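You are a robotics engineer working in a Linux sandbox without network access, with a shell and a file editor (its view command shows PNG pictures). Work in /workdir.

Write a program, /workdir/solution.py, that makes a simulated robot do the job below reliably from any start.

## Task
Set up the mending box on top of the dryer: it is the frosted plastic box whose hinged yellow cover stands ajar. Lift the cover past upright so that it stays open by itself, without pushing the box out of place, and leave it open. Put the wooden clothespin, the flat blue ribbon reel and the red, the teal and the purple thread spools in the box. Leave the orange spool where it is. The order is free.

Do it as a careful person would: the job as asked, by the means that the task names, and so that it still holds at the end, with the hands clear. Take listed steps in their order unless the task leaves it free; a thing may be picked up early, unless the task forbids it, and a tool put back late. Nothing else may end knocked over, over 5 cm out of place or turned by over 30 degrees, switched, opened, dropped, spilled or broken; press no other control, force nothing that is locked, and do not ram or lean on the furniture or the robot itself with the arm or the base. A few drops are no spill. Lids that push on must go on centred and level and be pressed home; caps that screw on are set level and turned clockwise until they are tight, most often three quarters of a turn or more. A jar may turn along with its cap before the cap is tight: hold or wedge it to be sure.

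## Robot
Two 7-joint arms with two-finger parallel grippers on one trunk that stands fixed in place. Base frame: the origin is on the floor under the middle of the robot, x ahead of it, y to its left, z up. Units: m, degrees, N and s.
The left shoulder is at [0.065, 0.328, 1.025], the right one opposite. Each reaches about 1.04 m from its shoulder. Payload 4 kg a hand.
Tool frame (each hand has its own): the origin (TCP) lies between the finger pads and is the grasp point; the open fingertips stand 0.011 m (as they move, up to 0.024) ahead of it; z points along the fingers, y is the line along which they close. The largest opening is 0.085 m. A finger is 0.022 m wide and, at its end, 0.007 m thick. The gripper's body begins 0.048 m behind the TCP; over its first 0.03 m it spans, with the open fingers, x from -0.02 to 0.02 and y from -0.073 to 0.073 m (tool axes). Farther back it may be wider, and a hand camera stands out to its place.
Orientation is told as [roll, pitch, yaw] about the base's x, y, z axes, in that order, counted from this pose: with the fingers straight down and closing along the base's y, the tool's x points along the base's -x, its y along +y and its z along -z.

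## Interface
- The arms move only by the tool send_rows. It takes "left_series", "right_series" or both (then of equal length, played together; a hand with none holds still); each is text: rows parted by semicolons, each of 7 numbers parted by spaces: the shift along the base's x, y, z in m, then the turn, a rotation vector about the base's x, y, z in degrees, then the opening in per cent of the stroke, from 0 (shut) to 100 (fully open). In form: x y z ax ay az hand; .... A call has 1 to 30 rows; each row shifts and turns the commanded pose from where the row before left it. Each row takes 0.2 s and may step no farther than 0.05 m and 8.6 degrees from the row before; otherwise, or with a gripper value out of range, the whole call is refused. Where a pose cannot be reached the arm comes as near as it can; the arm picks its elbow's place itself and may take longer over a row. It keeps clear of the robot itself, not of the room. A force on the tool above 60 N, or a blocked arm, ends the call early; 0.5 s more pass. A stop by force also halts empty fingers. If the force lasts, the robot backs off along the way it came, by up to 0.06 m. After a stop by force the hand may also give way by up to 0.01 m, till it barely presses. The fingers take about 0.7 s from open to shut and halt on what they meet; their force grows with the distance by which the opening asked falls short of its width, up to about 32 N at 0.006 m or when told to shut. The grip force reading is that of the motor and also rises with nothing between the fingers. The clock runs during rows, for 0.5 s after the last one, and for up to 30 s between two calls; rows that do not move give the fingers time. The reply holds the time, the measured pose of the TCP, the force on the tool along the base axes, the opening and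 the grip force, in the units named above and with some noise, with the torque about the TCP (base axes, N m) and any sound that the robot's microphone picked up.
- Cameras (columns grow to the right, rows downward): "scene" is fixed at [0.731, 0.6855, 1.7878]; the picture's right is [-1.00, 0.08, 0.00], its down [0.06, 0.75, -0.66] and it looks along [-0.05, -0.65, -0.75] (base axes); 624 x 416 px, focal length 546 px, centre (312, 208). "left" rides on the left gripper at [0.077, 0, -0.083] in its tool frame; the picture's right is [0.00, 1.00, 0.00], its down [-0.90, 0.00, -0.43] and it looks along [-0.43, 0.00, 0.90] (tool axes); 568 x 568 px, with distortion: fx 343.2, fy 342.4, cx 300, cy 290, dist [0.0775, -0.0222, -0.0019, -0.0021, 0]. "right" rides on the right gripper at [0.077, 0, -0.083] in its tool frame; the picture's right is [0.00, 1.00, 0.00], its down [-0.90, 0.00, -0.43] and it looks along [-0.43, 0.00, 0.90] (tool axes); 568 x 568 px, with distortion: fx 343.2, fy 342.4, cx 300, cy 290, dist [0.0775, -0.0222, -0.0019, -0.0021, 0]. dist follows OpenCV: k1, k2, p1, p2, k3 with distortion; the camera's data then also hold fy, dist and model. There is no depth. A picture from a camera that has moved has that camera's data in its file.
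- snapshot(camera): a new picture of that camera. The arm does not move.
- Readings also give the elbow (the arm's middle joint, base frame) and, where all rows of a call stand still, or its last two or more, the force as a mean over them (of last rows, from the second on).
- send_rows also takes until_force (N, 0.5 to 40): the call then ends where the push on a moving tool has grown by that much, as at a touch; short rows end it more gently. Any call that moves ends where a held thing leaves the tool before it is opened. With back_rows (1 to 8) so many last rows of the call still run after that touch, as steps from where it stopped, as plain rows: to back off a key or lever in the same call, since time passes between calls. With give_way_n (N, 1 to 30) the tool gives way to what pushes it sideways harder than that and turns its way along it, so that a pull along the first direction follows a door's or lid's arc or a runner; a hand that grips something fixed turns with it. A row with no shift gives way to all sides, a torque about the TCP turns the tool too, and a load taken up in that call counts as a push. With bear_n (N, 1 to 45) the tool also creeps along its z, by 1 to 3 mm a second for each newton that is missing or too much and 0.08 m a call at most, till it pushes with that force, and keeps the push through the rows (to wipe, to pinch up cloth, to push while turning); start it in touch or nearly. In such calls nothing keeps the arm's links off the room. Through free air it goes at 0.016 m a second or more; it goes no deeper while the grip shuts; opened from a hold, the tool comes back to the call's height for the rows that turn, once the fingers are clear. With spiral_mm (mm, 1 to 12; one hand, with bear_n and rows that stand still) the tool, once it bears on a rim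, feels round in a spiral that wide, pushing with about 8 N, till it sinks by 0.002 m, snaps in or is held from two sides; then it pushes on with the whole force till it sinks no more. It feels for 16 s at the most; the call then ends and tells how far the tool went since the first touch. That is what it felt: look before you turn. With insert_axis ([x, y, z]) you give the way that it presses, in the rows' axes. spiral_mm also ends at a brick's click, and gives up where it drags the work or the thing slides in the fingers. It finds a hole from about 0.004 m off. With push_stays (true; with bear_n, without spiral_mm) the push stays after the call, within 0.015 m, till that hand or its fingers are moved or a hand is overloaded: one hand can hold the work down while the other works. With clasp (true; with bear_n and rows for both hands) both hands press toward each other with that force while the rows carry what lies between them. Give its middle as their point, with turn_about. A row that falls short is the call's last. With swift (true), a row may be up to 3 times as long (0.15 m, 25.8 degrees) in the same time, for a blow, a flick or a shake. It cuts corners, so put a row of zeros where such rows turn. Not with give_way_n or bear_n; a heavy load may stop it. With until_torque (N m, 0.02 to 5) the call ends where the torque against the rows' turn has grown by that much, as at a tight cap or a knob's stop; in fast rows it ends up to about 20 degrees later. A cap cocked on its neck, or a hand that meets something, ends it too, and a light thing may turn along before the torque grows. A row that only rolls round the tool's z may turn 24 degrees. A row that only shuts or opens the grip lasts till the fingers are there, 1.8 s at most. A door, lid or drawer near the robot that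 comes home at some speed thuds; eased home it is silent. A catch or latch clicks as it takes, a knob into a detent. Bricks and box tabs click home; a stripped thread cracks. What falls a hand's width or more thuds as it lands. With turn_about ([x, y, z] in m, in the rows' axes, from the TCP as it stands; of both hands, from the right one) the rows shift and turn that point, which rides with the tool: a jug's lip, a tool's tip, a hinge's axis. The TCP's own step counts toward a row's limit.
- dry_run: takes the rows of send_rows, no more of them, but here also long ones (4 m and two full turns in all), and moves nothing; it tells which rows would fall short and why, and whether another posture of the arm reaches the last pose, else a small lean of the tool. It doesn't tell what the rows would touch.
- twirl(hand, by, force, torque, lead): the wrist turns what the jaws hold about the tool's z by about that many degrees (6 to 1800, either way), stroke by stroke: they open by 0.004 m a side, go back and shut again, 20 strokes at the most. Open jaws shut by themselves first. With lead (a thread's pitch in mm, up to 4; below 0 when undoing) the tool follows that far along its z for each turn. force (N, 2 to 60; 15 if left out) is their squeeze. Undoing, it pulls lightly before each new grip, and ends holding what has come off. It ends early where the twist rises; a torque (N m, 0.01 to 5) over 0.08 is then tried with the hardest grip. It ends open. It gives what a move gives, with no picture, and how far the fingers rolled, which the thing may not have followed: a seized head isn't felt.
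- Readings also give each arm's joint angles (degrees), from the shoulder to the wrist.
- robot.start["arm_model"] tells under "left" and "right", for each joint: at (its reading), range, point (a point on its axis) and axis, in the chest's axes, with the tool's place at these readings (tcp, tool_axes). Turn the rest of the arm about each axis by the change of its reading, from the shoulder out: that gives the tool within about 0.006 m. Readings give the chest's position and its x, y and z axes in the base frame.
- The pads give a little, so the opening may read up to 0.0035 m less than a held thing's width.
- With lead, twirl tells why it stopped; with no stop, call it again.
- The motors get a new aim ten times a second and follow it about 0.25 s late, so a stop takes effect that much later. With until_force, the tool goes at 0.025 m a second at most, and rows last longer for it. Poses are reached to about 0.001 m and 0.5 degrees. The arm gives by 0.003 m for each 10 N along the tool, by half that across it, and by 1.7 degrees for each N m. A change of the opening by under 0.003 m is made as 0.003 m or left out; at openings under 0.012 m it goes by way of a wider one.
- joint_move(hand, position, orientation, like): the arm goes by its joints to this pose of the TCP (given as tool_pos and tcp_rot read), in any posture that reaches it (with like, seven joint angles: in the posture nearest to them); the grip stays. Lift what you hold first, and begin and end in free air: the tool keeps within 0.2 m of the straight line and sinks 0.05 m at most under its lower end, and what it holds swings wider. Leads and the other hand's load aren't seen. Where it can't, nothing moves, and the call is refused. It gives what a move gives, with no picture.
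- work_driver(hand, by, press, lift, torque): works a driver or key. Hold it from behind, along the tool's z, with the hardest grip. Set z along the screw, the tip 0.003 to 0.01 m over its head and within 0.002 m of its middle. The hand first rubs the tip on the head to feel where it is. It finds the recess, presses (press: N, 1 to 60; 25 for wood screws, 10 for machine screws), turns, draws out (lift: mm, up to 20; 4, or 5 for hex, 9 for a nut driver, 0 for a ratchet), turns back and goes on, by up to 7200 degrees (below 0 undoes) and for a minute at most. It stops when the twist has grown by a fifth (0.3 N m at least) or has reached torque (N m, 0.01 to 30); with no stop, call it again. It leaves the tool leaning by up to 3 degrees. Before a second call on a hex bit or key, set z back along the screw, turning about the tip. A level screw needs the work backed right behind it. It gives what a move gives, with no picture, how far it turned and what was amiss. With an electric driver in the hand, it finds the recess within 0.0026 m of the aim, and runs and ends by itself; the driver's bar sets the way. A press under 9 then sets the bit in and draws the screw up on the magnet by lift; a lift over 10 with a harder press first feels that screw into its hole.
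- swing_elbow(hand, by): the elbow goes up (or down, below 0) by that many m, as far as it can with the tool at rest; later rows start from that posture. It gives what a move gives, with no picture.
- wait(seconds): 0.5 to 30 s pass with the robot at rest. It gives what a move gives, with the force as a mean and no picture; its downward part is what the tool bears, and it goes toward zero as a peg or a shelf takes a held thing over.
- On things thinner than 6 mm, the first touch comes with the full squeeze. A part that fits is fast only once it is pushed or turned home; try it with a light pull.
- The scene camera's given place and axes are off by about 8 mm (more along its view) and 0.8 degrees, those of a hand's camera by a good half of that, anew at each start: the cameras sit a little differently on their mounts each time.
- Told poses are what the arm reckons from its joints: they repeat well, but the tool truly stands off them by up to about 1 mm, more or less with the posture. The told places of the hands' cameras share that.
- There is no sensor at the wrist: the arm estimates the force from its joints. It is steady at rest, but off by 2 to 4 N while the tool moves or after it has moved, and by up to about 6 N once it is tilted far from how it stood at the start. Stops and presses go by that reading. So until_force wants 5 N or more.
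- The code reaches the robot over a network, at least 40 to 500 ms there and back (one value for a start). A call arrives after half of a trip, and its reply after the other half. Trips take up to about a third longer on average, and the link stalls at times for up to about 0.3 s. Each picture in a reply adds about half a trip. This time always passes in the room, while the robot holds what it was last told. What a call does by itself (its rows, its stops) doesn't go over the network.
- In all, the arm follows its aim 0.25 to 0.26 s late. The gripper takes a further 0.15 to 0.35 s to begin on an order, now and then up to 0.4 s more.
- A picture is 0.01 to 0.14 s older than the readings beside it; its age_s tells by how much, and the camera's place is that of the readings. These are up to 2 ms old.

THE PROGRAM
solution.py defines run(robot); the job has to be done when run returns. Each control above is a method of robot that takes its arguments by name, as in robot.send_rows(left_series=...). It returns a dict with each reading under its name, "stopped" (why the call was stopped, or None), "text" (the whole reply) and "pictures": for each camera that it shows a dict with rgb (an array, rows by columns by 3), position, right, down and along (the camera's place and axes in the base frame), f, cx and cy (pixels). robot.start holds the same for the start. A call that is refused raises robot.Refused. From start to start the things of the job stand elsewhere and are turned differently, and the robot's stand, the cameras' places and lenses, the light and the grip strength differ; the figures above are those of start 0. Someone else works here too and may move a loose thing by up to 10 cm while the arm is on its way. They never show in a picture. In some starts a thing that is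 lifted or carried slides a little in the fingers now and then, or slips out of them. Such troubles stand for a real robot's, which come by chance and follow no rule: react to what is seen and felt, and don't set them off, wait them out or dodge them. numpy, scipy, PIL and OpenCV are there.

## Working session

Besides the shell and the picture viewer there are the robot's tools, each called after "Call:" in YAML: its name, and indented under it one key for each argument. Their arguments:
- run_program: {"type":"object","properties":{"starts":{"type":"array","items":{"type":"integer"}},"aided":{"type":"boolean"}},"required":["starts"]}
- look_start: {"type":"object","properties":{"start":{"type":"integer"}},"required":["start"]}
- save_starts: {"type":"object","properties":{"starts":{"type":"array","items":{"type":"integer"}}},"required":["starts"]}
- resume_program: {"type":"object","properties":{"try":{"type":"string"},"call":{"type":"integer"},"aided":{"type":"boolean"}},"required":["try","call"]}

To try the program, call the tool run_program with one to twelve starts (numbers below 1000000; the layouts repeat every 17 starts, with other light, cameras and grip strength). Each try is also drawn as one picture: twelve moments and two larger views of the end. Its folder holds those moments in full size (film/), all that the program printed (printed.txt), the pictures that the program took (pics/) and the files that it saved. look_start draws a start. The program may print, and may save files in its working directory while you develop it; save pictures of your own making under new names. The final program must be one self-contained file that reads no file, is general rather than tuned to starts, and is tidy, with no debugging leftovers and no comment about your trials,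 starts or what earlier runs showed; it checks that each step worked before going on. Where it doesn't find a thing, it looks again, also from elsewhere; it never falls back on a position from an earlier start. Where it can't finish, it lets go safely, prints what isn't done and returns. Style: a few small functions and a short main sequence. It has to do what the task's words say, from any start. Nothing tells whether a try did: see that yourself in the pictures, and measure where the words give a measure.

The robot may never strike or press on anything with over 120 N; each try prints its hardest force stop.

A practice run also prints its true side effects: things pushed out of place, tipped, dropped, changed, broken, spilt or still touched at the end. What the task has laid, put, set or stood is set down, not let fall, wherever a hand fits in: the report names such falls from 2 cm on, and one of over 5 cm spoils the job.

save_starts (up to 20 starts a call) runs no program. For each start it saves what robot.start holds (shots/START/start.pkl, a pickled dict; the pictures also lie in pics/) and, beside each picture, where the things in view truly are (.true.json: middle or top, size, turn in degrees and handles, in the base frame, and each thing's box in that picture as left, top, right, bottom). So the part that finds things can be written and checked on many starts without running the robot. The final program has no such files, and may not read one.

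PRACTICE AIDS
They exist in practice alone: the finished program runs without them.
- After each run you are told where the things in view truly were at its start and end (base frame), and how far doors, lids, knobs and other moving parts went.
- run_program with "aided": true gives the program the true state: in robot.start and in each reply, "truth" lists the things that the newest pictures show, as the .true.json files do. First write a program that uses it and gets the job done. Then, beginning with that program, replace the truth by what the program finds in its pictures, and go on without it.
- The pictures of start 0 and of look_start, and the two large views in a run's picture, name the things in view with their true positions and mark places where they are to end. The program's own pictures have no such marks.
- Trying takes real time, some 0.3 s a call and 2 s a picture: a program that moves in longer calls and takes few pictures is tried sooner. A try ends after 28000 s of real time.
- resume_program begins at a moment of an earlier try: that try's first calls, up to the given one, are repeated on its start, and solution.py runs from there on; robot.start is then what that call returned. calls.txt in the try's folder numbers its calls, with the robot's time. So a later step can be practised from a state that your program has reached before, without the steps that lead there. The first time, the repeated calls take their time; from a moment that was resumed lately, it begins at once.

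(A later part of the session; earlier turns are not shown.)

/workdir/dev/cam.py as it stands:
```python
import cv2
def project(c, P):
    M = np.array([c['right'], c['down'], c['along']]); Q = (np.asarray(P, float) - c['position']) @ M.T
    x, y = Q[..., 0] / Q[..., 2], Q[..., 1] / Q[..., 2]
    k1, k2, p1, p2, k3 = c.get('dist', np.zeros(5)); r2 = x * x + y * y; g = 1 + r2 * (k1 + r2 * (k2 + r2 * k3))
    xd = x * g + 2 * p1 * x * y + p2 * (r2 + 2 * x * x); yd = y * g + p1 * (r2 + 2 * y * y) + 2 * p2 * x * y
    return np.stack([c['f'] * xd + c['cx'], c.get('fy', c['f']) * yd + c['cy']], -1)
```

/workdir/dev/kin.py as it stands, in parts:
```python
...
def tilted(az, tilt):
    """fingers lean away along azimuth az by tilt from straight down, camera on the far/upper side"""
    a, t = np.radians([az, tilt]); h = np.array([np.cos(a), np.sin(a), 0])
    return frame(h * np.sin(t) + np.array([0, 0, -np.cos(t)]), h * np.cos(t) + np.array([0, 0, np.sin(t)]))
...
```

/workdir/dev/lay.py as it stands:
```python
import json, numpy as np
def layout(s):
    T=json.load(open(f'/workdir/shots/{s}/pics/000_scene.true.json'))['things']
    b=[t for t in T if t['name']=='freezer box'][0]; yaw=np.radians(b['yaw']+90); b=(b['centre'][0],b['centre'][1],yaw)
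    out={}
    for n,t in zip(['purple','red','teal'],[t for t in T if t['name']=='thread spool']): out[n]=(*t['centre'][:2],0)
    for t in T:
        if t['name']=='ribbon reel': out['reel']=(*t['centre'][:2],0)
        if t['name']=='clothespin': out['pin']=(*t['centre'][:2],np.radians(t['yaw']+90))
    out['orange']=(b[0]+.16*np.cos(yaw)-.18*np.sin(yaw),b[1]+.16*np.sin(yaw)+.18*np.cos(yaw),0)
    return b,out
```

Call:
run_program:
  starts: [0,3,4,5]
  aided: true

```text
start 0: the program ran to its end; ended at 55 s after 25 calls; force stops 0; side effects: none; picture: runs/005_start0/film.png
truly, at the start (base frame, m): freezer box lid middle [0.856, 0.12, 1.105], turned to 28.8 degrees (shut 0.0, open 125.0); clothespin middle [0.802, -0.182, 0.983], turned 136.0 degrees; freezer box middle [0.85, 0.12, 1.025], turned -90.0 degrees; ribbon reel middle [0.73, 0.052, 0.99], turned 158.0 degrees; thread spool middle [0.819, 0.317, 1.002], turned 148.0 degrees; thread spool middle [0.9, -0.206, 1.002], turned -45.0 degrees; thread spool middle [0.686, 0.13, 1.002], turned -52.0 degrees; dryer chime key middle [0.553, -0.196, 0.873], slid to -0.0 (shut 0.0, open 0.002); dryer power key middle [0.553, 0.174, 0.851], slid to -0.0 (shut 0.0, open 0.002); dryer low heat key middle [0.553, -0.139, 0.873], slid to -0.0 (shut 0.0, open 0.002); washer chime key middle [0.553, 0.54, 0.873], slid to -0.0 (shut 0.0, open 0.002); dryer program dial middle [0.546, 0.091, 0.902], turned to 0.0 degrees (shut 0.0, open 315.0); dryer more dry key middle [0.553, -0.082, 0.873], slid to -0.0 (shut 0.0, open 0.002); washer soak key middle [0.553, 0.597, 0.873], slid to -0.0 (shut 0.0, open 0.002); washer hot key middle [0.553, 0.654, 0.873], slid to -0.0 (shut 0.0,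 open 0.002)
truly, at the end (base frame, m): freezer box lid middle [0.945, 0.12, 1.13], turned to 119.7 degrees (shut 0.0, open 125.0); clothespin middle [0.802, -0.182, 0.983], turned 136.0 degrees; freezer box middle [0.851, 0.12, 1.025], turned -90.0 degrees; ribbon reel middle [0.73, 0.052, 0.99], turned 158.0 degrees; thread spool middle [0.819, 0.317, 1.002], turned 148.0 degrees; thread spool middle [0.9, -0.206, 1.002], turned -45.0 degrees; thread spool middle [0.686, 0.13, 1.002], turned -52.0 degrees; dryer chime key middle [0.553, -0.196, 0.873], slid to -0.0 (shut 0.0, open 0.002); dryer low heat key middle [0.553, -0.139, 0.873], slid to -0.0 (shut 0.0, open 0.002); dryer more dry key middle [0.553, -0.082, 0.873], slid to -0.0 (shut 0.0, open 0.002); thread spool middle [1.01, 0.3, 1.002], turned 0.0 degrees
truly, parts that move: freezer box lid turns from 0 (shut) to 125 (open) degrees: 28.8 at the start, 28.8 to 119.7 on the way, 119.7 at the end; dryer chime key slides from 0 (shut) to 2 (open) mm: -0 at the start, -0 to -0 on the way, -0 at the end; dryer power key slides from 0 (shut) to 2 (open) mm: -0 at the start, -0 to -0 on the way, -0 at the end; dryer low heat key slides from 0 (shut) to 2 (open) mm: -0 at the start, -0 to -0 on the way, -0 at the end; washer chime key slides from 0 (shut) to 2 (open) mm: -0 at the start, -0 to -0 on the way, -0 at the end; dryer program dial turns from 0 (shut) to 315 (open) degrees: 0 at the start, 0 to 0 on the way, 0 at the end; dryer more dry key slides from 0 (shut) to 2 (open) mm: -0 at the start, -0 to -0 on the way, -0 at the end; washer soak key slides from 0 (shut) to 2 (open) mm: -0 at the start, -0 to -0 on the way, -0 at the end
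[([50.4], [[0.851, 0.12]]), ([74.5], [[0.851, 0.12]]), ([119.7], [[0.851, 0.12]])]
[(0.7, (1.8), (0.8), 35.1, None), (0.73, (1.5), (0.3), 12.8, None), (0.736, (1.1), (0.2), 3.4, None), (0.739, (3.6), (0.6), 1.4, None), (0.741, (4.9), (0.6), 1.8, None)]

start 3: the program ran to its end; ended at 44 s after 25 calls; force stops 0; side effects: none; picture: runs/005_start3/film.png
truly, at the start (base frame, m): freezer box lid middle [0.856, 0.07, 1.105], turned to 28.8 degrees (shut 0.0, open 125.0); clothespin middle [0.708, 0.138, 0.983], turned -86.0 degrees; freezer box middle [0.85, 0.07, 1.025], turned -90.0 degrees; ribbon reel middle [0.986, -0.277, 0.99], turned 124.0 degrees; thread spool middle [0.842, 0.288, 1.002], turned -65.0 degrees; thread spool middle [0.752, 0.039, 1.002], turned 66.0 degrees; thread spool middle [0.699, 0.039, 1.002], turned -101.0 degrees; dryer chime key middle [0.553, -0.246, 0.873], slid to -0.0 (shut 0.0, open 0.002); dryer low heat key middle [0.553, -0.189, 0.873], slid to -0.0 (shut 0.0, open 0.002); washer chime key middle [0.553, 0.49, 0.873], slid to -0.0 (shut 0.0, open 0.002); dryer more dry key middle [0.553, -0.132, 0.873], slid to -0.0 (shut 0.0, open 0.002); washer soak key middle [0.553, 0.547, 0.873], slid to -0.0 (shut 0.0, open 0.002); dryer power key middle [0.553, 0.124, 0.851], slid to -0.0 (shut 0.0, open 0.002); dryer program dial middle [0.546, 0.041, 0.902], turned to 0.0 degrees (shut 0.0, open 315.0); washer hot key middle [0.553, 0.604, 0.873], slid to -0.0 (shut 0.0, open 0.002); clothespin jaw middle [0.71, 0.138, 0.991], turned to -0.0 degrees (shut 0.0, open 16.0)
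truly, at the end (base frame, m): freezer box lid middle [0.945, 0.07, 1.13], turned to 119.0 degrees (shut 0.0, open 125.0); clothespin middle [0.708, 0.138, 0.983], turned -86.0 degrees; freezer box middle [0.852, 0.071, 1.025], turned -91.0 degrees; ribbon reel middle [0.986, -0.277, 0.99], turned 124.0 degrees; thread spool middle [0.842, 0.288, 1.002], turned -65.0 degrees; thread spool middle [0.752, 0.039, 1.002], turned 66.0 degrees; thread spool middle [0.699, 0.039, 1.002], turned -101.0 degrees; dryer chime key middle [0.553, -0.246, 0.873], slid to -0.0 (shut 0.0, open 0.002); dryer low heat key middle [0.553, -0.189, 0.873], slid to -0.0 (shut 0.0, open 0.002); dryer more dry key middle [0.553, -0.132, 0.873], slid to -0.0 (shut 0.0, open 0.002); dryer start key middle [0.553, -0.049, 0.851], slid to -0.0 (shut 0.0, open 0.002); thread spool middle [1.01, 0.25, 1.002], turned 0.0 degrees
truly, parts that move: freezer box lid turns from 0 (shut) to 125 (open) degrees: 28.8 at the start, 28.8 to 119 on the way, 119 at the end; dryer chime key slides from 0 (shut) to 2 (open) mm: -0 at the start, -0 to -0 on the way, -0 at the end; dryer low heat key slides from 0 (shut) to 2 (open) mm: -0 at the start, -0 to -0 on the way, -0 at the end; washer chime key slides from 0 (shut) to 2 (open) mm: -0 at the start, -0 to -0 on the way, -0 at the end; dryer more dry key slides from 0 (shut) to 2 (open) mm: -0 at the start, -0 to -0 on the way, -0 at the end; washer soak key slides from 0 (shut) to 2 (open) mm: -0 at the start, -0 to -0 on the way, -0 at the end; dryer power key slides from 0 (shut) to 2 (open) mm: -0 at the start, -0 to -0 on the way, -0 at the end; dryer program dial turns from 0 (shut) to 315 (open) degrees: 0 at the start, 0 to 0 on the way, 0 at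 the end
[([49.2], [[0.851, 0.07]]), ([73.5], [[0.852, 0.071]]), ([119.0], [[0.852, 0.071]])]
[(0.7, (1.5), (0.5), 35.1, None), (0.73, (1.2), (0.6), 13.1, None), (0.736, (0.7), (0.3), 1.2, None), (0.739, (1.9), (0.6), 1.5, None), (0.741, (3.9), (0.6), 1.5, None)]

start 4: the program ran to its end; ended at 51 s after 25 calls; force stops 0; side effects: none; picture: runs/005_start4/film.png
truly, at the start (base frame, m): freezer box lid middle [0.867, 0.01, 1.105], turned to 28.8 degrees (shut 0.0, open 125.0); clothespin middle [0.641, -0.074, 0.983], turned -38.0 degrees; freezer box middle [0.863, 0.014, 1.025], turned -135.0 degrees; ribbon reel middle [0.756, -0.22, 0.99], turned 54.0 degrees; thread spool middle [0.812, 0.197, 1.002], turned 103.0 degrees; thread spool middle [0.8, -0.273, 1.002], turned 9.0 degrees; thread spool middle [0.948, 0.098, 1.002], turned 158.0 degrees; clothespin jaw middle [0.643, -0.072, 0.991], turned to -0.0 degrees (shut 0.0, open 16.0); dryer program dial middle [0.627, 0.209, 0.902], turned to 0.0 degrees (shut 0.0, open 315.0); dryer more dry key middle [0.51, 0.081, 0.873], slid to -0.0 (shut 0.0, open 0.002); dryer start key middle [0.569, 0.14, 0.851], slid to -0.0 (shut 0.0, open 0.002); dryer low heat key middle [0.47, 0.041, 0.873], slid to -0.0 (shut 0.0, open 0.002); dryer chime key middle [0.429, 0.001, 0.873], slid to -0.0 (shut 0.0, open 0.002); dryer power key middle [0.691, 0.262, 0.851], slid to -0.0 (shut 0.0, open 0.002)
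truly, at the end (base frame, m): freezer box lid middle [0.93, -0.054, 1.129], turned to 120.6 degrees (shut 0.0, open 125.0); clothespin middle [0.641, -0.074, 0.983], turned -38.0 degrees; freezer box middle [0.863, 0.013, 1.025], turned -135.0 degrees; ribbon reel middle [0.756, -0.22, 0.99], turned 54.0 degrees; thread spool middle [0.812, 0.197, 1.002], turned 103.0 degrees; thread spool middle [0.8, -0.273, 1.002], turned 9.0 degrees; thread spool middle [0.948, 0.098, 1.002], turned 158.0 degrees; clothespin jaw middle [0.643, -0.072, 0.991], turned to -0.0 degrees (shut 0.0, open 16.0)
truly, parts that move: freezer box lid turns from 0 (shut) to 125 (open) degrees: 28.8 at the start, 28.8 to 120.6 on the way, 120.6 at the end; clothespin jaw turns from 0 (shut) to 16 (open) degrees: -0 at the start, -0 to -0 on the way, -0 at the end; dryer program dial turns from 0 (shut) to 315 (open) degrees: 0 at the start, 0 to 0 on the way, 0 at the end; dryer more dry key slides from 0 (shut) to 2 (open) mm: -0 at the start, -0 to -0 on the way, -0 at the end; dryer start key slides from 0 (shut) to 2 (open) mm: -0 at the start, -0 to -0 on the way, -0 at the end; dryer low heat key slides from 0 (shut) to 2 (open) mm: -0 at the start, -0 to -0 on the way, -0 at the end; dryer chime key slides from 0 (shut) to 2 (open) mm: -0 at the start, -0 to -0 on the way, -0 at the end; dryer power key slides from 0 (shut) to 2 (open) mm: -0 at the start, -0 to -0 on the way, -0 at the end
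[([50.2], [[0.863, 0.013]]), ([74.5], [[0.863, 0.013]]), ([120.6], [[0.863, 0.013]])]
[(0.7, (2.1), (0.2), 35.8, None), (0.73, (0.9), (0.1), 12.8, None), (0.736, (0.5), (0.1), 2.0, None), (0.739, (3.3), (0.2), 2.0, None), (0.741, (4.9), (0.3), 1.2, None)]

start 5: the program ran to its end; ended at 47 s after 25 calls; force stops 0; side effects: none; picture: runs/005_start5/film.png
truly, at the start (base frame, m): freezer box lid middle [0.796, 0.01, 1.105], turned to 28.8 degrees (shut 0.0, open 125.0); clothespin middle [0.725, 0.17, 0.983], turned -59.0 degrees; freezer box middle [0.792, 0.014, 1.025], turned -135.0 degrees; ribbon reel middle [0.828, -0.269, 0.99], turned -52.0 degrees; thread spool middle [0.904, 0.221, 1.002], turned 32.0 degrees; thread spool middle [0.798, -0.187, 1.002], turned -39.0 degrees; thread spool middle [0.965, 0.057, 1.002], turned 24.0 degrees; dryer program dial middle [0.556, 0.209, 0.902], turned to 0.0 degrees (shut 0.0, open 315.0); dryer start key middle [0.498, 0.14, 0.851], slid to -0.0 (shut 0.0, open 0.002); dryer more dry key middle [0.439, 0.081, 0.873], slid to -0.0 (shut 0.0, open 0.002); dryer power key middle [0.62, 0.262, 0.851], slid to -0.0 (shut 0.0, open 0.002); dryer low heat key middle [0.399, 0.041, 0.873], slid to -0.0 (shut 0.0, open 0.002); clothespin jaw middle [0.727, 0.172, 0.991], turned to -0.0 degrees (shut 0.0, open 16.0); dryer chime key middle [0.359, 0.001, 0.873], slid to -0.0 (shut 0.0, open 0.002); washer water valve middle [0.835, -0.623, 1.113], turned to 0.0 degrees (shut -90.0, open 0.0)
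truly, at the end (base frame, m): freezer box lid middle [0.859, -0.053, 1.13], turned to 119.8 degrees (shut 0.0, open 125.0); clothespin middle [0.725, 0.17, 0.983], turned -59.0 degrees; freezer box middle [0.792, 0.013, 1.025], turned -135.0 degrees; ribbon reel middle [0.828, -0.269, 0.99], turned -52.0 degrees; thread spool middle [0.904, 0.221, 1.002], turned 32.0 degrees; thread spool middle [0.798, -0.187, 1.002], turned -39.0 degrees; thread spool middle [0.965, 0.057, 1.002], turned 24.0 degrees; washer water valve middle [0.835, -0.623, 1.113], turned to 0.0 degrees (shut -90.0, open 0.0); dryer chime key middle [0.359, 0.001, 0.873], slid to -0.0 (shut 0.0, open 0.002)
truly, parts that move: freezer box lid turns from 0 (shut) to 125 (open) degrees: 28.8 at the start, 28.8 to 119.8 on the way, 119.8 at the end; dryer program dial turns from 0 (shut) to 315 (open) degrees: 0 at the start, 0 to 0 on the way, 0 at the end; dryer start key slides from 0 (shut) to 2 (open) mm: -0 at the start, -0 to -0 on the way, -0 at the end; dryer more dry key slides from 0 (shut) to 2 (open) mm: -0 at the start, -0 to -0 on the way, -0 at the end; dryer power key slides from 0 (shut) to 2 (open) mm: -0 at the start, -0 to -0 on the way, -0 at the end; dryer low heat key slides from 0 (shut) to 2 (open) mm: -0 at the start, -0 to -0 on the way, -0 at the end; clothespin jaw turns from 0 (shut) to 16 (open) degrees: -0 at the start, -0 to -0 on the way, -0 at the end; dryer chime key slides from 0 (shut) to 2 (open) mm: -0 at the start, -0 to -0 on the way, -0 at the end
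[([50.4], [[0.792, 0.014]]), ([74.1], [[0.792, 0.013]]), ([119.8], [[0.792, 0.013]])]
[(0.7, (1.2), (0.5), 35.4, None), (0.73, (2.3), (0.3), 12.1, None), (0.736, (0.9), (0.3), 4.5, None), (0.739, (4.4), (0.3), 5.7, None), (0.741, (5.1), (0.4), 2.4, None)]
```

```bash
cd /workdir
cat > dev/t.py <<'EOF'
import sys; sys.path.insert(0,'/workdir/dev')
from kin import *
from lay import layout
exec(open('/workdir/dev/cam.py').read())
import pickle
from scipy.ndimage import map_coordinates
np.set_printoptions(precision=4, suppress=True, linewidth=150)
def rays(c,uv):
    K=np.array([[c['f'],0,c['cx']],[0,c.get('fy',c['f']),c['cy']],[0,0,1]])
    n=cv2.undistortPointsIter(np.array(uv,float).reshape(-1,1,2),K,np.array(c.get('dist',np.zeros(5)),float),None,None,(3,20,1e-9)).reshape(-1,2)
    d=np.c_[n,np.ones(len(n))]; return d/np.linalg.norm(d,axis=1)[:,None]
def outline(rgb):
    f=rgb.astype(float); y=(np.minimum(f[...,0],f[...,1]*1.25)-f[...,2])
    s=y/(f.max(-1)+10)
    m=((s>0.42)&(y>70)).astype('uint8')
    n,l,st,_=cv2.connectedComponentsWithStats(m); m=(l==1+np.argmax(st[1:,4])).astype('uint8')
    c=max(cv2.findContours(m,cv2.RETR_EXTERNAL,cv2.CHAIN_APPROX_NONE)[0],key=len)[:,0].astype(float)
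    t=np.roll(c,-3,0)-np.roll(c,3,0); nn=np.c_[-t[:,1],t[:,0]]; nn/=np.linalg.norm(nn,axis=1)[:,None]+1e-9
    k=np.linspace(-3,3,25); P=c[:,None]+k[None,:,None]*nn[:,None]
    v=map_coordinates(y,[P[...,1],P[...,0]],order=1,mode='nearest')
    g=np.abs(np.diff(v,axis=1))**2; o=(g*(k[1:]+k[:-1])/2).sum(1)/(g.sum(1)+1e-9)
    c2=c+o[:,None]*nn
    return c2[(c>3).all(1)&(c<564).all(1)][::3]
V=[]; ims=[]
for j,s in enumerate((0,3,4,5)):
    sh=pickle.load(open(f'/workdir/runs/005_start{s}/shots.pkl','rb'))
    for k in [0,1,2,6,7]:
        c=sh[k]['pictures']['left']; T=sh[k]['truth']
        lid=[t for t in T if 'lid' in t['name']][0]
        V.append((c,rays(c,outline(c['rgb'])),j,k>5,np.radians(lid['now']),layout(s)[0]))
        if k in (0,1,6): ims.append(cv2.resize(c['rgb'],(380,380),interpolation=cv2.INTER_AREA))
cv2.imwrite('/workdir/dev/z.png',np.hstack([np.vstack(ims[i*3:i*3+3]) for i in range(4)])[...,::-1])
def cam(c,x):
    M=np.array([c['right'],c['down'],c['along']]).T
    return c['position']+M@x[:3], M@Rot.from_rotvec(x[3:6]).as_matrix()
def segd(o,d,a,b):
    e=b-a; w=a-o; ep=e-(d@e)[:,None]*d; wp=w-(d@w)[:,None]*d
    t=np.clip(-(ep*wp).sum(1)/(ep*ep).sum(1),0,1); return np.linalg.norm(wp+t[:,None]*ep,axis=1)
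def res(x):
    out=[]; W,s0,s1,r,tw,ts,tr,tn=x[:8]
    for c,d,j,op,a,b in V:
        y=x[8+9*j:17+9*j]; o,M=cam(c,y); D=d@M.T
        bx,by,yaw=np.array(b)+(y[6:] if op else 0)
        v=np.array([np.cos(yaw),np.sin(yaw),0]); u=np.array([-v[1],v[0],0]); piv=np.array([bx,by,1.074])+0.062*v
        e=-v*np.cos(a)+np.array([0,0,np.sin(a)]); n=v*np.sin(a)+np.array([0,0,np.cos(a)])
        q=[piv+e*s+u*w for s,w in ((s0,-W),(s1,-W),(s1,W),(s0,W))]
        d1=np.min([segd(o,D,q[i],q[(i+1)%4]) for i in range(4)],0)-r
        q=[piv+e*s+u*w+n*tn for s,w in ((s1,-tw),(ts,-tw),(ts,tw),(s1,tw))]
        d2=np.min([segd(o,D,q[i],q[i+1]) for i in range(3)],0)-tr
        out.append(np.where(abs(d1)<abs(d2),d1,d2)*1000)
    return np.concatenate(out)
x0=np.r_[0.0797,0.0023,0.1217,0.0023,0.016,0.136,0.002,0,np.zeros(36)]
for sc,fix in ((5,8),(2,8),(1,0),(0.3,0)):
    r=least_squares(lambda z:res(np.r_[x0[:fix],z]),x0[fix:],loss='soft_l1' if sc>2 else 'cauchy',f_scale=sc,x_scale=0.001,max_nfev=15); x0=np.r_[x0[:fix],r.x]
print(x0[:8],np.median(abs(r.fun))); print(x0[8:].reshape(4,9)*[1000,1000,1000,57.3,57.3,57.3,1000,1000,57.3])
EOF
time python3 dev/t.py
```

```text
[ 0.0859 -0.0018  0.1273  0.0005  0.0188  0.1417  0.0004  0.0005] 0.15343646301376238
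[[  4.3495   0.5287 -18.0557  -1.2316   0.1093   0.0644   2.5846   0.1297  -0.0799]
 [  1.5866   0.3752 -10.0544  -1.1783   0.1021   0.1068   4.069    2.3873  -0.9243]
 [ -1.6409  -7.1477 -17.7603  -1.2373   0.2425  -0.3754   2.0873  -2.0692   0.3009]
 [ -2.6219  -0.0394 -13.0702  -0.8832  -0.108    0.033    1.3469  -2.3679   0.5577]]
real	0m15.813s
user	0m20.292s
sys	0m0.255s
```

View /workdir/dev/z.png

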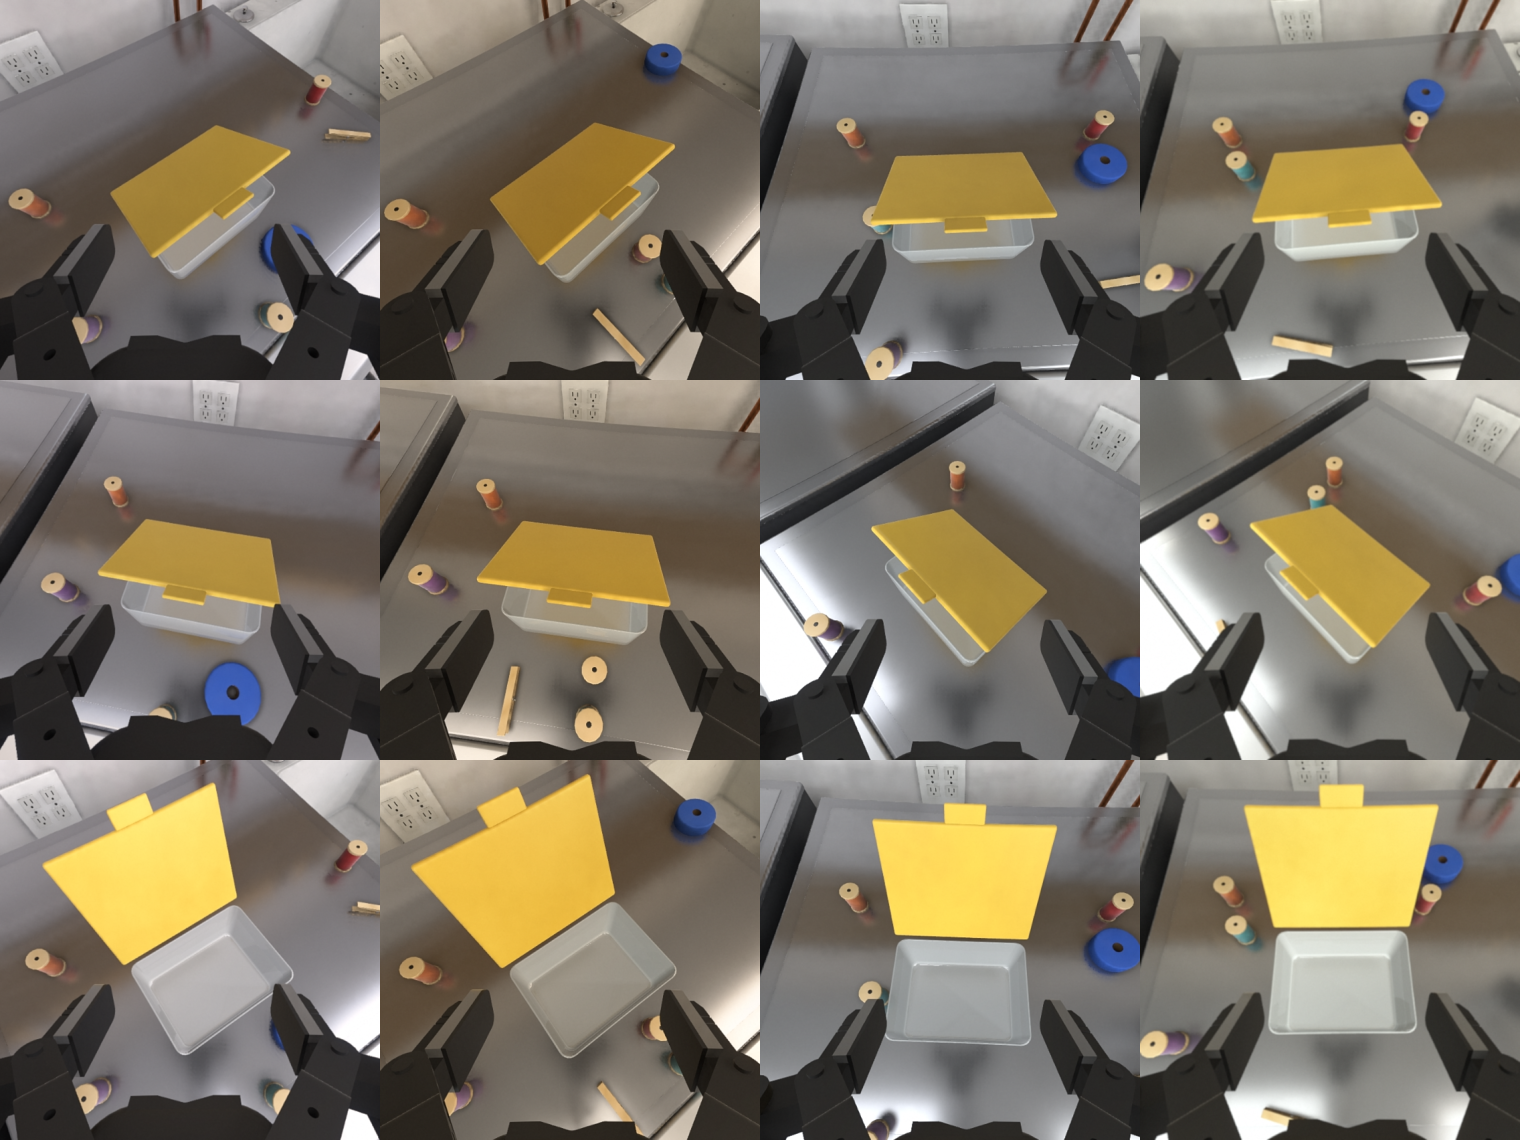

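```bash
cd /workdir && cat > dev/cal.py <<'EOF'
import sys; sys.path.insert(0,'/workdir/dev')
src=open('/workdir/dev/t.py').read() if False else None
EOF
python3 - <<'EOF'
s=open('/workdir/dev/t.py').read()
head=s[:s.index('V=[]; ims=[]')]; mid=s[s.index('def cam(c,x)'):s.index('def res(x)')]
open('/workdir/dev/cal.py','w').write(head+mid+'''
def fixed(c,x):
    o,M=cam(c,x); return dict(c,position=o,right=M[:,0],down=M[:,1],along=M[:,2])
def holes(c,pts):
    g=c['rgb'].astype('float32')[...,0]; out=[]
    for P in pts:
        uv=project(c,P); dist=(P-c['position'])@c['along']
        if not (dist>0.05 and (uv>22).all() and (uv<545).all()): continue
        r=0.0025*343/dist
        resp=cv2.morphologyEx(g,cv2.MORPH_BLACKHAT,cv2.getStructuringElement(2,(int(r*2)*2+3,)*2)); x,y=np.round(uv).astype(int)
        w=cv2.GaussianBlur(resp,(0,0),r*.5)[y-14:y+15,x-14:x+15]; j,i=np.unravel_index(w.argmax(),w.shape)
        if w.max()<70: continue
        x,y=x-14+i,y-14+j; k=int(r*1.5)+1; w=np.maximum(resp[y-k:y+k+1,x-k:x+k+1]-30,0); yy,xx=np.mgrid[y-k:y+k+1,x-k:x+k+1]
        out.append((P,np.array([(w*xx).sum(),(w*yy).sum()])/w.sum()))
    return out
def truecal(shots,side,s):
    b,T=layout(s%17); pts=[np.array([*T[n][:2],1.024]) for n in ('red','teal','purple','orange')]
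    O=[(sh['pictures'][side],*h) for sh in shots if side in sh['pictures'] for h in holes(sh['pictures'][side],pts)]
    f=lambda x:np.r_[np.concatenate([project(fixed(c,x),P)-uv for c,P,uv in O]),x[:3]/.01,x[3:]/.015]
    x=np.zeros(6)
    for sc in (5,1): r=least_squares(f,x,loss='cauchy',f_scale=sc,x_scale=.001); x=r.x
    return x,len(O),np.median(abs(r.fun))
''')
EOF
cat > dev/t.py <<'EOF'
exec(open('/workdir/dev/cal.py').read())
from scipy.spatial import ConvexHull
V=[]
for j,s in enumerate((0,3,4,5)):
    sh=pickle.load(open(f'/workdir/runs/005_start{s}/shots.pkl','rb'))
    if s==0: 
        sh2=pickle.load(open(f'/workdir/runs/004_start0/shots.pkl','rb'))
    x,n,e=truecal(sh+(sh2 if s==0 else []),'left',s); print(s,x*[1000,1000,1000,57.3,57.3,57.3],n,e)
    for k in [0,1,2,6,7]:
        c=fixed(sh[k]['pictures']['left'],x); lid=[t for t in sh[k]['truth'] if 'lid' in t['name']][0]
        V.append((c,rays(c,outline(c['rgb'])),j,k>5,np.radians(lid['now']),layout(s)[0]))
def res(x):
    out=[]; W,s0,s1,r,t,tw,ts,tt,tn,ln=x[:10]
    for c,d,j,op,a,b in V:
        o,M=cam(c,np.zeros(6)); D=d@M.T
        bx,by,yaw=np.array(b)+(x[10+3*j:13+3*j] if op else 0)
        v=np.array([np.cos(yaw),np.sin(yaw),0]); u=np.array([-v[1],v[0],0]); piv=np.array([bx,by,1.074])+0.062*v
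        e=-v*np.cos(a)+np.array([0,0,np.sin(a)]); n=v*np.sin(a)+np.array([0,0,np.cos(a)])
        ds=[]
        for (a0,a1,w,n0,th) in ((s0,s1,W,ln,t),(s1,ts,tw,tn,tt)):
            P=np.array([piv+e*s_+u*w_+n*(n0+h) for s_ in (a0,a1) for w_ in (-w,w) for h in (-th,th)])-o
            Q=P@M; hull=ConvexHull(Q[:,:2]/Q[:,2:]).vertices; A,B=P[hull],P[np.roll(hull,-1)]
            N=np.cross(B,A); N/=np.linalg.norm(N,axis=1)[:,None]
            ds.append(((D@N.T)*np.linalg.norm((A+B)/2,axis=1)).max(1)-r)
        out.append(np.minimum(*ds)*1000)
    return np.concatenate(out)
for r_ in (0,0.001,0.002):
  x0=np.r_[0.082-r_,r_,0.124-r_,r_,0.003-r_,0.018-r_,0.138-r_,0.0021-r_,0,0,np.zeros(12)]; fr=[i for i in range(22) if i!=3]
  def f(z): x=x0.copy(); x[fr]=z; return res(x)
  for sc in (2,0.4):
    r=least_squares(f,x0[fr],loss='cauchy',f_scale=sc,x_scale=0.001,max_nfev=20); x0[fr]=r.x
  print(x0[:10],np.median(abs(r.fun)))
print(x0[10:].reshape(4,3)*[1000,1000,57.3])
EOF
time python3 dev/t.py
```

```text
0 [ 4.4558  3.9144 -6.7775 -0.2191  0.0508 -0.0639] 40 0.27699253830973447
3 [ 1.3756  3.8668  1.0626 -0.0572  0.0878  0.0083] 16 0.2186378962582438
4 [-0.0283 -2.743  -6.8397 -0.177   0.0748 -0.3   ] 13 0.1479400621713438
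5 [-0.2523  1.2294 -2.3577 -0.3262 -0.507  -0.0243] 23 0.21194869704514474
[ 0.0818  0.0014  0.1226  0.      0.0023  0.018   0.1372  0.0008 -0.0008 -0.0003] 0.20140343720931175
[ 0.0809  0.0025  0.1219  0.001   0.0016  0.0171  0.1364  0.0003 -0.0006 -0.0003] 0.19542482062125144
[ 0.0801  0.0035  0.1212  0.002   0.0008  0.0161  0.1356 -0.     -0.0003 -0.0002] 0.19635207809837618
[[ 1.8662 -0.0945  0.1237]
 [ 3.3248  1.1618 -0.3393]
 [ 0.179  -1.3608  0.0173]
 [ 0.891  -2.1495  0.3271]]
real	0m8.032s
user	0m12.013s
sys	0m0.278s
```

Call:
save_starts:
  starts: [17,18,19,20,21,22,23,24,25,26,27,28,29,30,31,32,33,34,35,36]

```text
shots/17: start.pkl, pics/000_scene.true.json, pics/000_right.true.json, pics/000_left.true.json
shots/18: start.pkl, pics/000_scene.true.json, pics/000_right.true.json, pics/000_left.true.json
shots/19: start.pkl, pics/000_scene.true.json, pics/000_right.true.json, pics/000_left.true.json
shots/20: start.pkl, pics/000_scene.true.json, pics/000_right.true.json, pics/000_left.true.json
shots/21: start.pkl, pics/000_scene.true.json, pics/000_right.true.json, pics/000_left.true.json
shots/22: start.pkl, pics/000_scene.true.json, pics/000_right.true.json, pics/000_left.true.json
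shots/23: start.pkl, pics/000_scene.true.json, pics/000_right.true.json, pics/000_left.true.json
shots/24: start.pkl, pics/000_scene.true.json, pics/000_right.true.json, pics/000_left.true.json
shots/25: start.pkl, pics/000_scene.true.json, pics/000_right.true.json, pics/000_left.true.json
shots/26: start.pkl, pics/000_scene.true.json, pics/000_right.true.json, pics/000_left.true.json
shots/27: start.pkl, pics/000_scene.true.json, pics/000_right.true.json, pics/000_left.true.json
shots/28: start.pkl, pics/000_scene.true.json, pics/000_right.true.json, pics/000_left.true.json
shots/29: start.pkl, pics/000_scene.true.json, pics/000_right.true.json, pics/000_left.true.json
shots/30: start.pkl, pics/000_scene.true.json, pics/000_right.true.json, pics/000_left.true.json
shots/31: start.pkl, pics/000_scene.true.json, pics/000_right.true.json, pics/000_left.true.json
shots/32: start.pkl, pics/000_scene.true.json, pics/000_right.true.json, pics/000_left.true.json
shots/33: start.pkl, pics/000_scene.true.json, pics/000_right.true.json, pics/000_left.true.json
shots/34: start.pkl, pics/000_scene.true.json, pics/000_right.true.json, pics/000_left.true.json
shots/35: start.pkl, pics/000_scene.true.json, pics/000_right.true.json, pics/000_left.true.json
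shots/36: start.pkl, pics/000_scene.true.json, pics/000_right.true.json, pics/000_left.true.json
```

```bash
cd /workdir
cat > dev/t.py <<'EOF'
import json,pickle,cv2,numpy as np,collections
S=collections.defaultdict(list)
def balance(rgb):
    f=rgb.astype('float32'); s=f[::4,::4].reshape(-1,3); s=s[(s.min(1)>60)&(s.max(1)<240)]
    g=np.median(s/s.mean(1,keepdims=True),0); return f/g,g
for s in range(37):
    d=pickle.load(open(f'/workdir/shots/{s}/start.pkl','rb')); f,g=balance(d['pictures']['scene']['rgb']); hsv=cv2.cvtColor(f,cv2.COLOR_RGB2HSV)
    S['gain'].append(g)
    T=json.load(open(f'/workdir/shots/{s}/pics/000_scene.true.json'))['things']
    sp=[t for t in T if t['name']=='thread spool']
    items=list(zip(['purple','red','teal'],sp))+[(t['name'],t) for t in T if t['name'] in('ribbon reel','freezer box lid','clothespin')]
    for n,t in items:
        if 'box' not in t: continue
        l,u,r,b=t['box']; p=hsv[u:b+1,l:r+1].reshape(-1,3)
        if n in('purple','red','teal'):
            w=p[np.argsort(-p[:,2])[:len(p)//6]]; S['wood'].append(np.median(w,0))
            p=p[((p[:,0]<15)|(p[:,0]>80))]
        if n=='clothespin': p=p[np.argsort(-p[:,2]*p[:,1])[:len(p)//8]]
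        else: p=p[np.argsort(-p[:,1]*p[:,2])[:len(p)//(8 if n in('purple','red','teal') else 3)]]
        p[:,0]=np.where(p[:,0]>335,p[:,0]-360,p[:,0]); S[n].append(np.median(p,0))
    import sys; sys.path.insert(0,'/workdir/dev'); from lay import layout
    exec(open('/workdir/dev/cam.py').read()); o=layout(s%17)[1]['orange']; x,y=project(d['pictures']['scene'],[o[0],o[1],1.0]).astype(int)
    if 20<y<396:
        p=hsv[y-18:y+18,x-16:x+16].reshape(-1,3); p=p[(p[:,0]<30)|(p[:,0]>340)]; p=p[np.argsort(-p[:,1]**2*p[:,2])[:30]]; S['orange'].append(np.median(p,0))
np.set_printoptions(precision=2,suppress=True,linewidth=150)
for n,v in S.items(): print(n,len(v),*np.percentile(v,[0,10,50,90,100],axis=0).T)
EOF
python3 dev/t.py
```

```text
gain 37 [0.94 0.98 1.03 1.07 1.09] [0.99 0.99 1.   1.01 1.02] [0.9  0.93 0.96 1.02 1.07]
wood 110 [37.23 37.97 39.13 40.32 48.53] [0.07 0.25 0.28 0.31 0.46] [134.65 165.   191.26 217.   228.64]
purple 37 [  4.76 270.48 277.57 281.28 286.01] [0.15 0.22 0.31 0.38 0.41] [ 62.28  73.04 107.63 133.4  167.21]
red 37 [-5.01 -0.42  0.26  3.7  12.08] [0.41 0.5  0.58 0.64 0.69] [ 69.28  84.06 108.31 142.91 156.2 ]
teal 36 [184.18 186.08 187.25 189.08 191.  ] [0.26 0.32 0.43 0.5  0.52] [ 60.24  90.47 121.35 147.41 171.03]
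freezer box lid 37 [43.05 43.44 44.47 45.46 45.9 ] [0.48 0.59 0.67 0.69 0.7 ] [125.87 135.98 156.55 175.59 189.25]
clothespin 27 [37.27 38.2  39.22 40.2  44.71] [0.29 0.29 0.33 0.36 0.57] [141.27 161.61 182.82 198.99 219.52]
ribbon reel 37 [222.56 222.67 223.15 223.35 223.43] [0.67 0.68 0.69 0.71 0.71] [120.74 128.44 147.33 172.07 185.1 ]
orange 35 [18.41 18.96 20.14 21.25 22.2 ] [0.4  0.46 0.59 0.67 0.69] [ 80.01  96.05 131.78 164.5  185.22]
```

```bash
cd /workdir
cat > dev/t.py <<'EOF'
exec(open('/workdir/dev/cal.py').read())
def tri(obs):
    A=np.zeros((3,3)); b=np.zeros(3)
    for s,uv in obs:
        c=pickle.load(open(f'/workdir/shots/{s}/start.pkl','rb'))['pictures']['scene']; bx=layout(s)[0]
        Rz=Rot.from_rotvec([0,0,-bx[2]]).as_matrix(); o=Rz@(c['position']-[bx[0],bx[1],0]); d=Rz@(rays(c,[uv])[0]@np.array([c['right'],c['down'],c['along']]))
        M=np.eye(3)-np.outer(d,d); A+=M; b+=M@o
    return np.linalg.solve(A,b)
print('left knob',tri([(1,(184,103)),(4,(238,55)),(15,(160,66)),(16,(223,79)),(12,(458,60)),(6,(137,45)),(2,(50,142))]))
print('right knob',tri([(1,(211,82)),(4,(287,53)),(15,(208,56)),(16,(267,65)),(12,(490,74)),(6,(181,28)),(2,(57,100))]))
print('valve top',tri([(4,(440,85)),(15,(323,78)),(16,(345,68)),(6,(263,30))]))
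print('faucet top',tri([(15,(456,45)),(16,(475,28)),(11,(160,24))]))
print('dryer back right',tri([(4,(425,166)),(15,(322,158)),(16,(345,146)),(6,(272,103))]))
print('dryer back left',tri([(4,(155,186)),(15,(55,236)),(16,(100,245)),(6,(45,228))]))
EOF
python3 dev/t.py
```

```text
left knob [0.1977 0.0488 1.4095]
right knob [ 0.1952 -0.0353  1.4108]
valve top [ 0.4301 -0.4022  1.1812]
faucet top [ 0.317  -0.7076  1.2518]
dryer back right [ 0.3915 -0.3836  0.9715]
dryer back left [0.3904 0.2957 0.9762]
```

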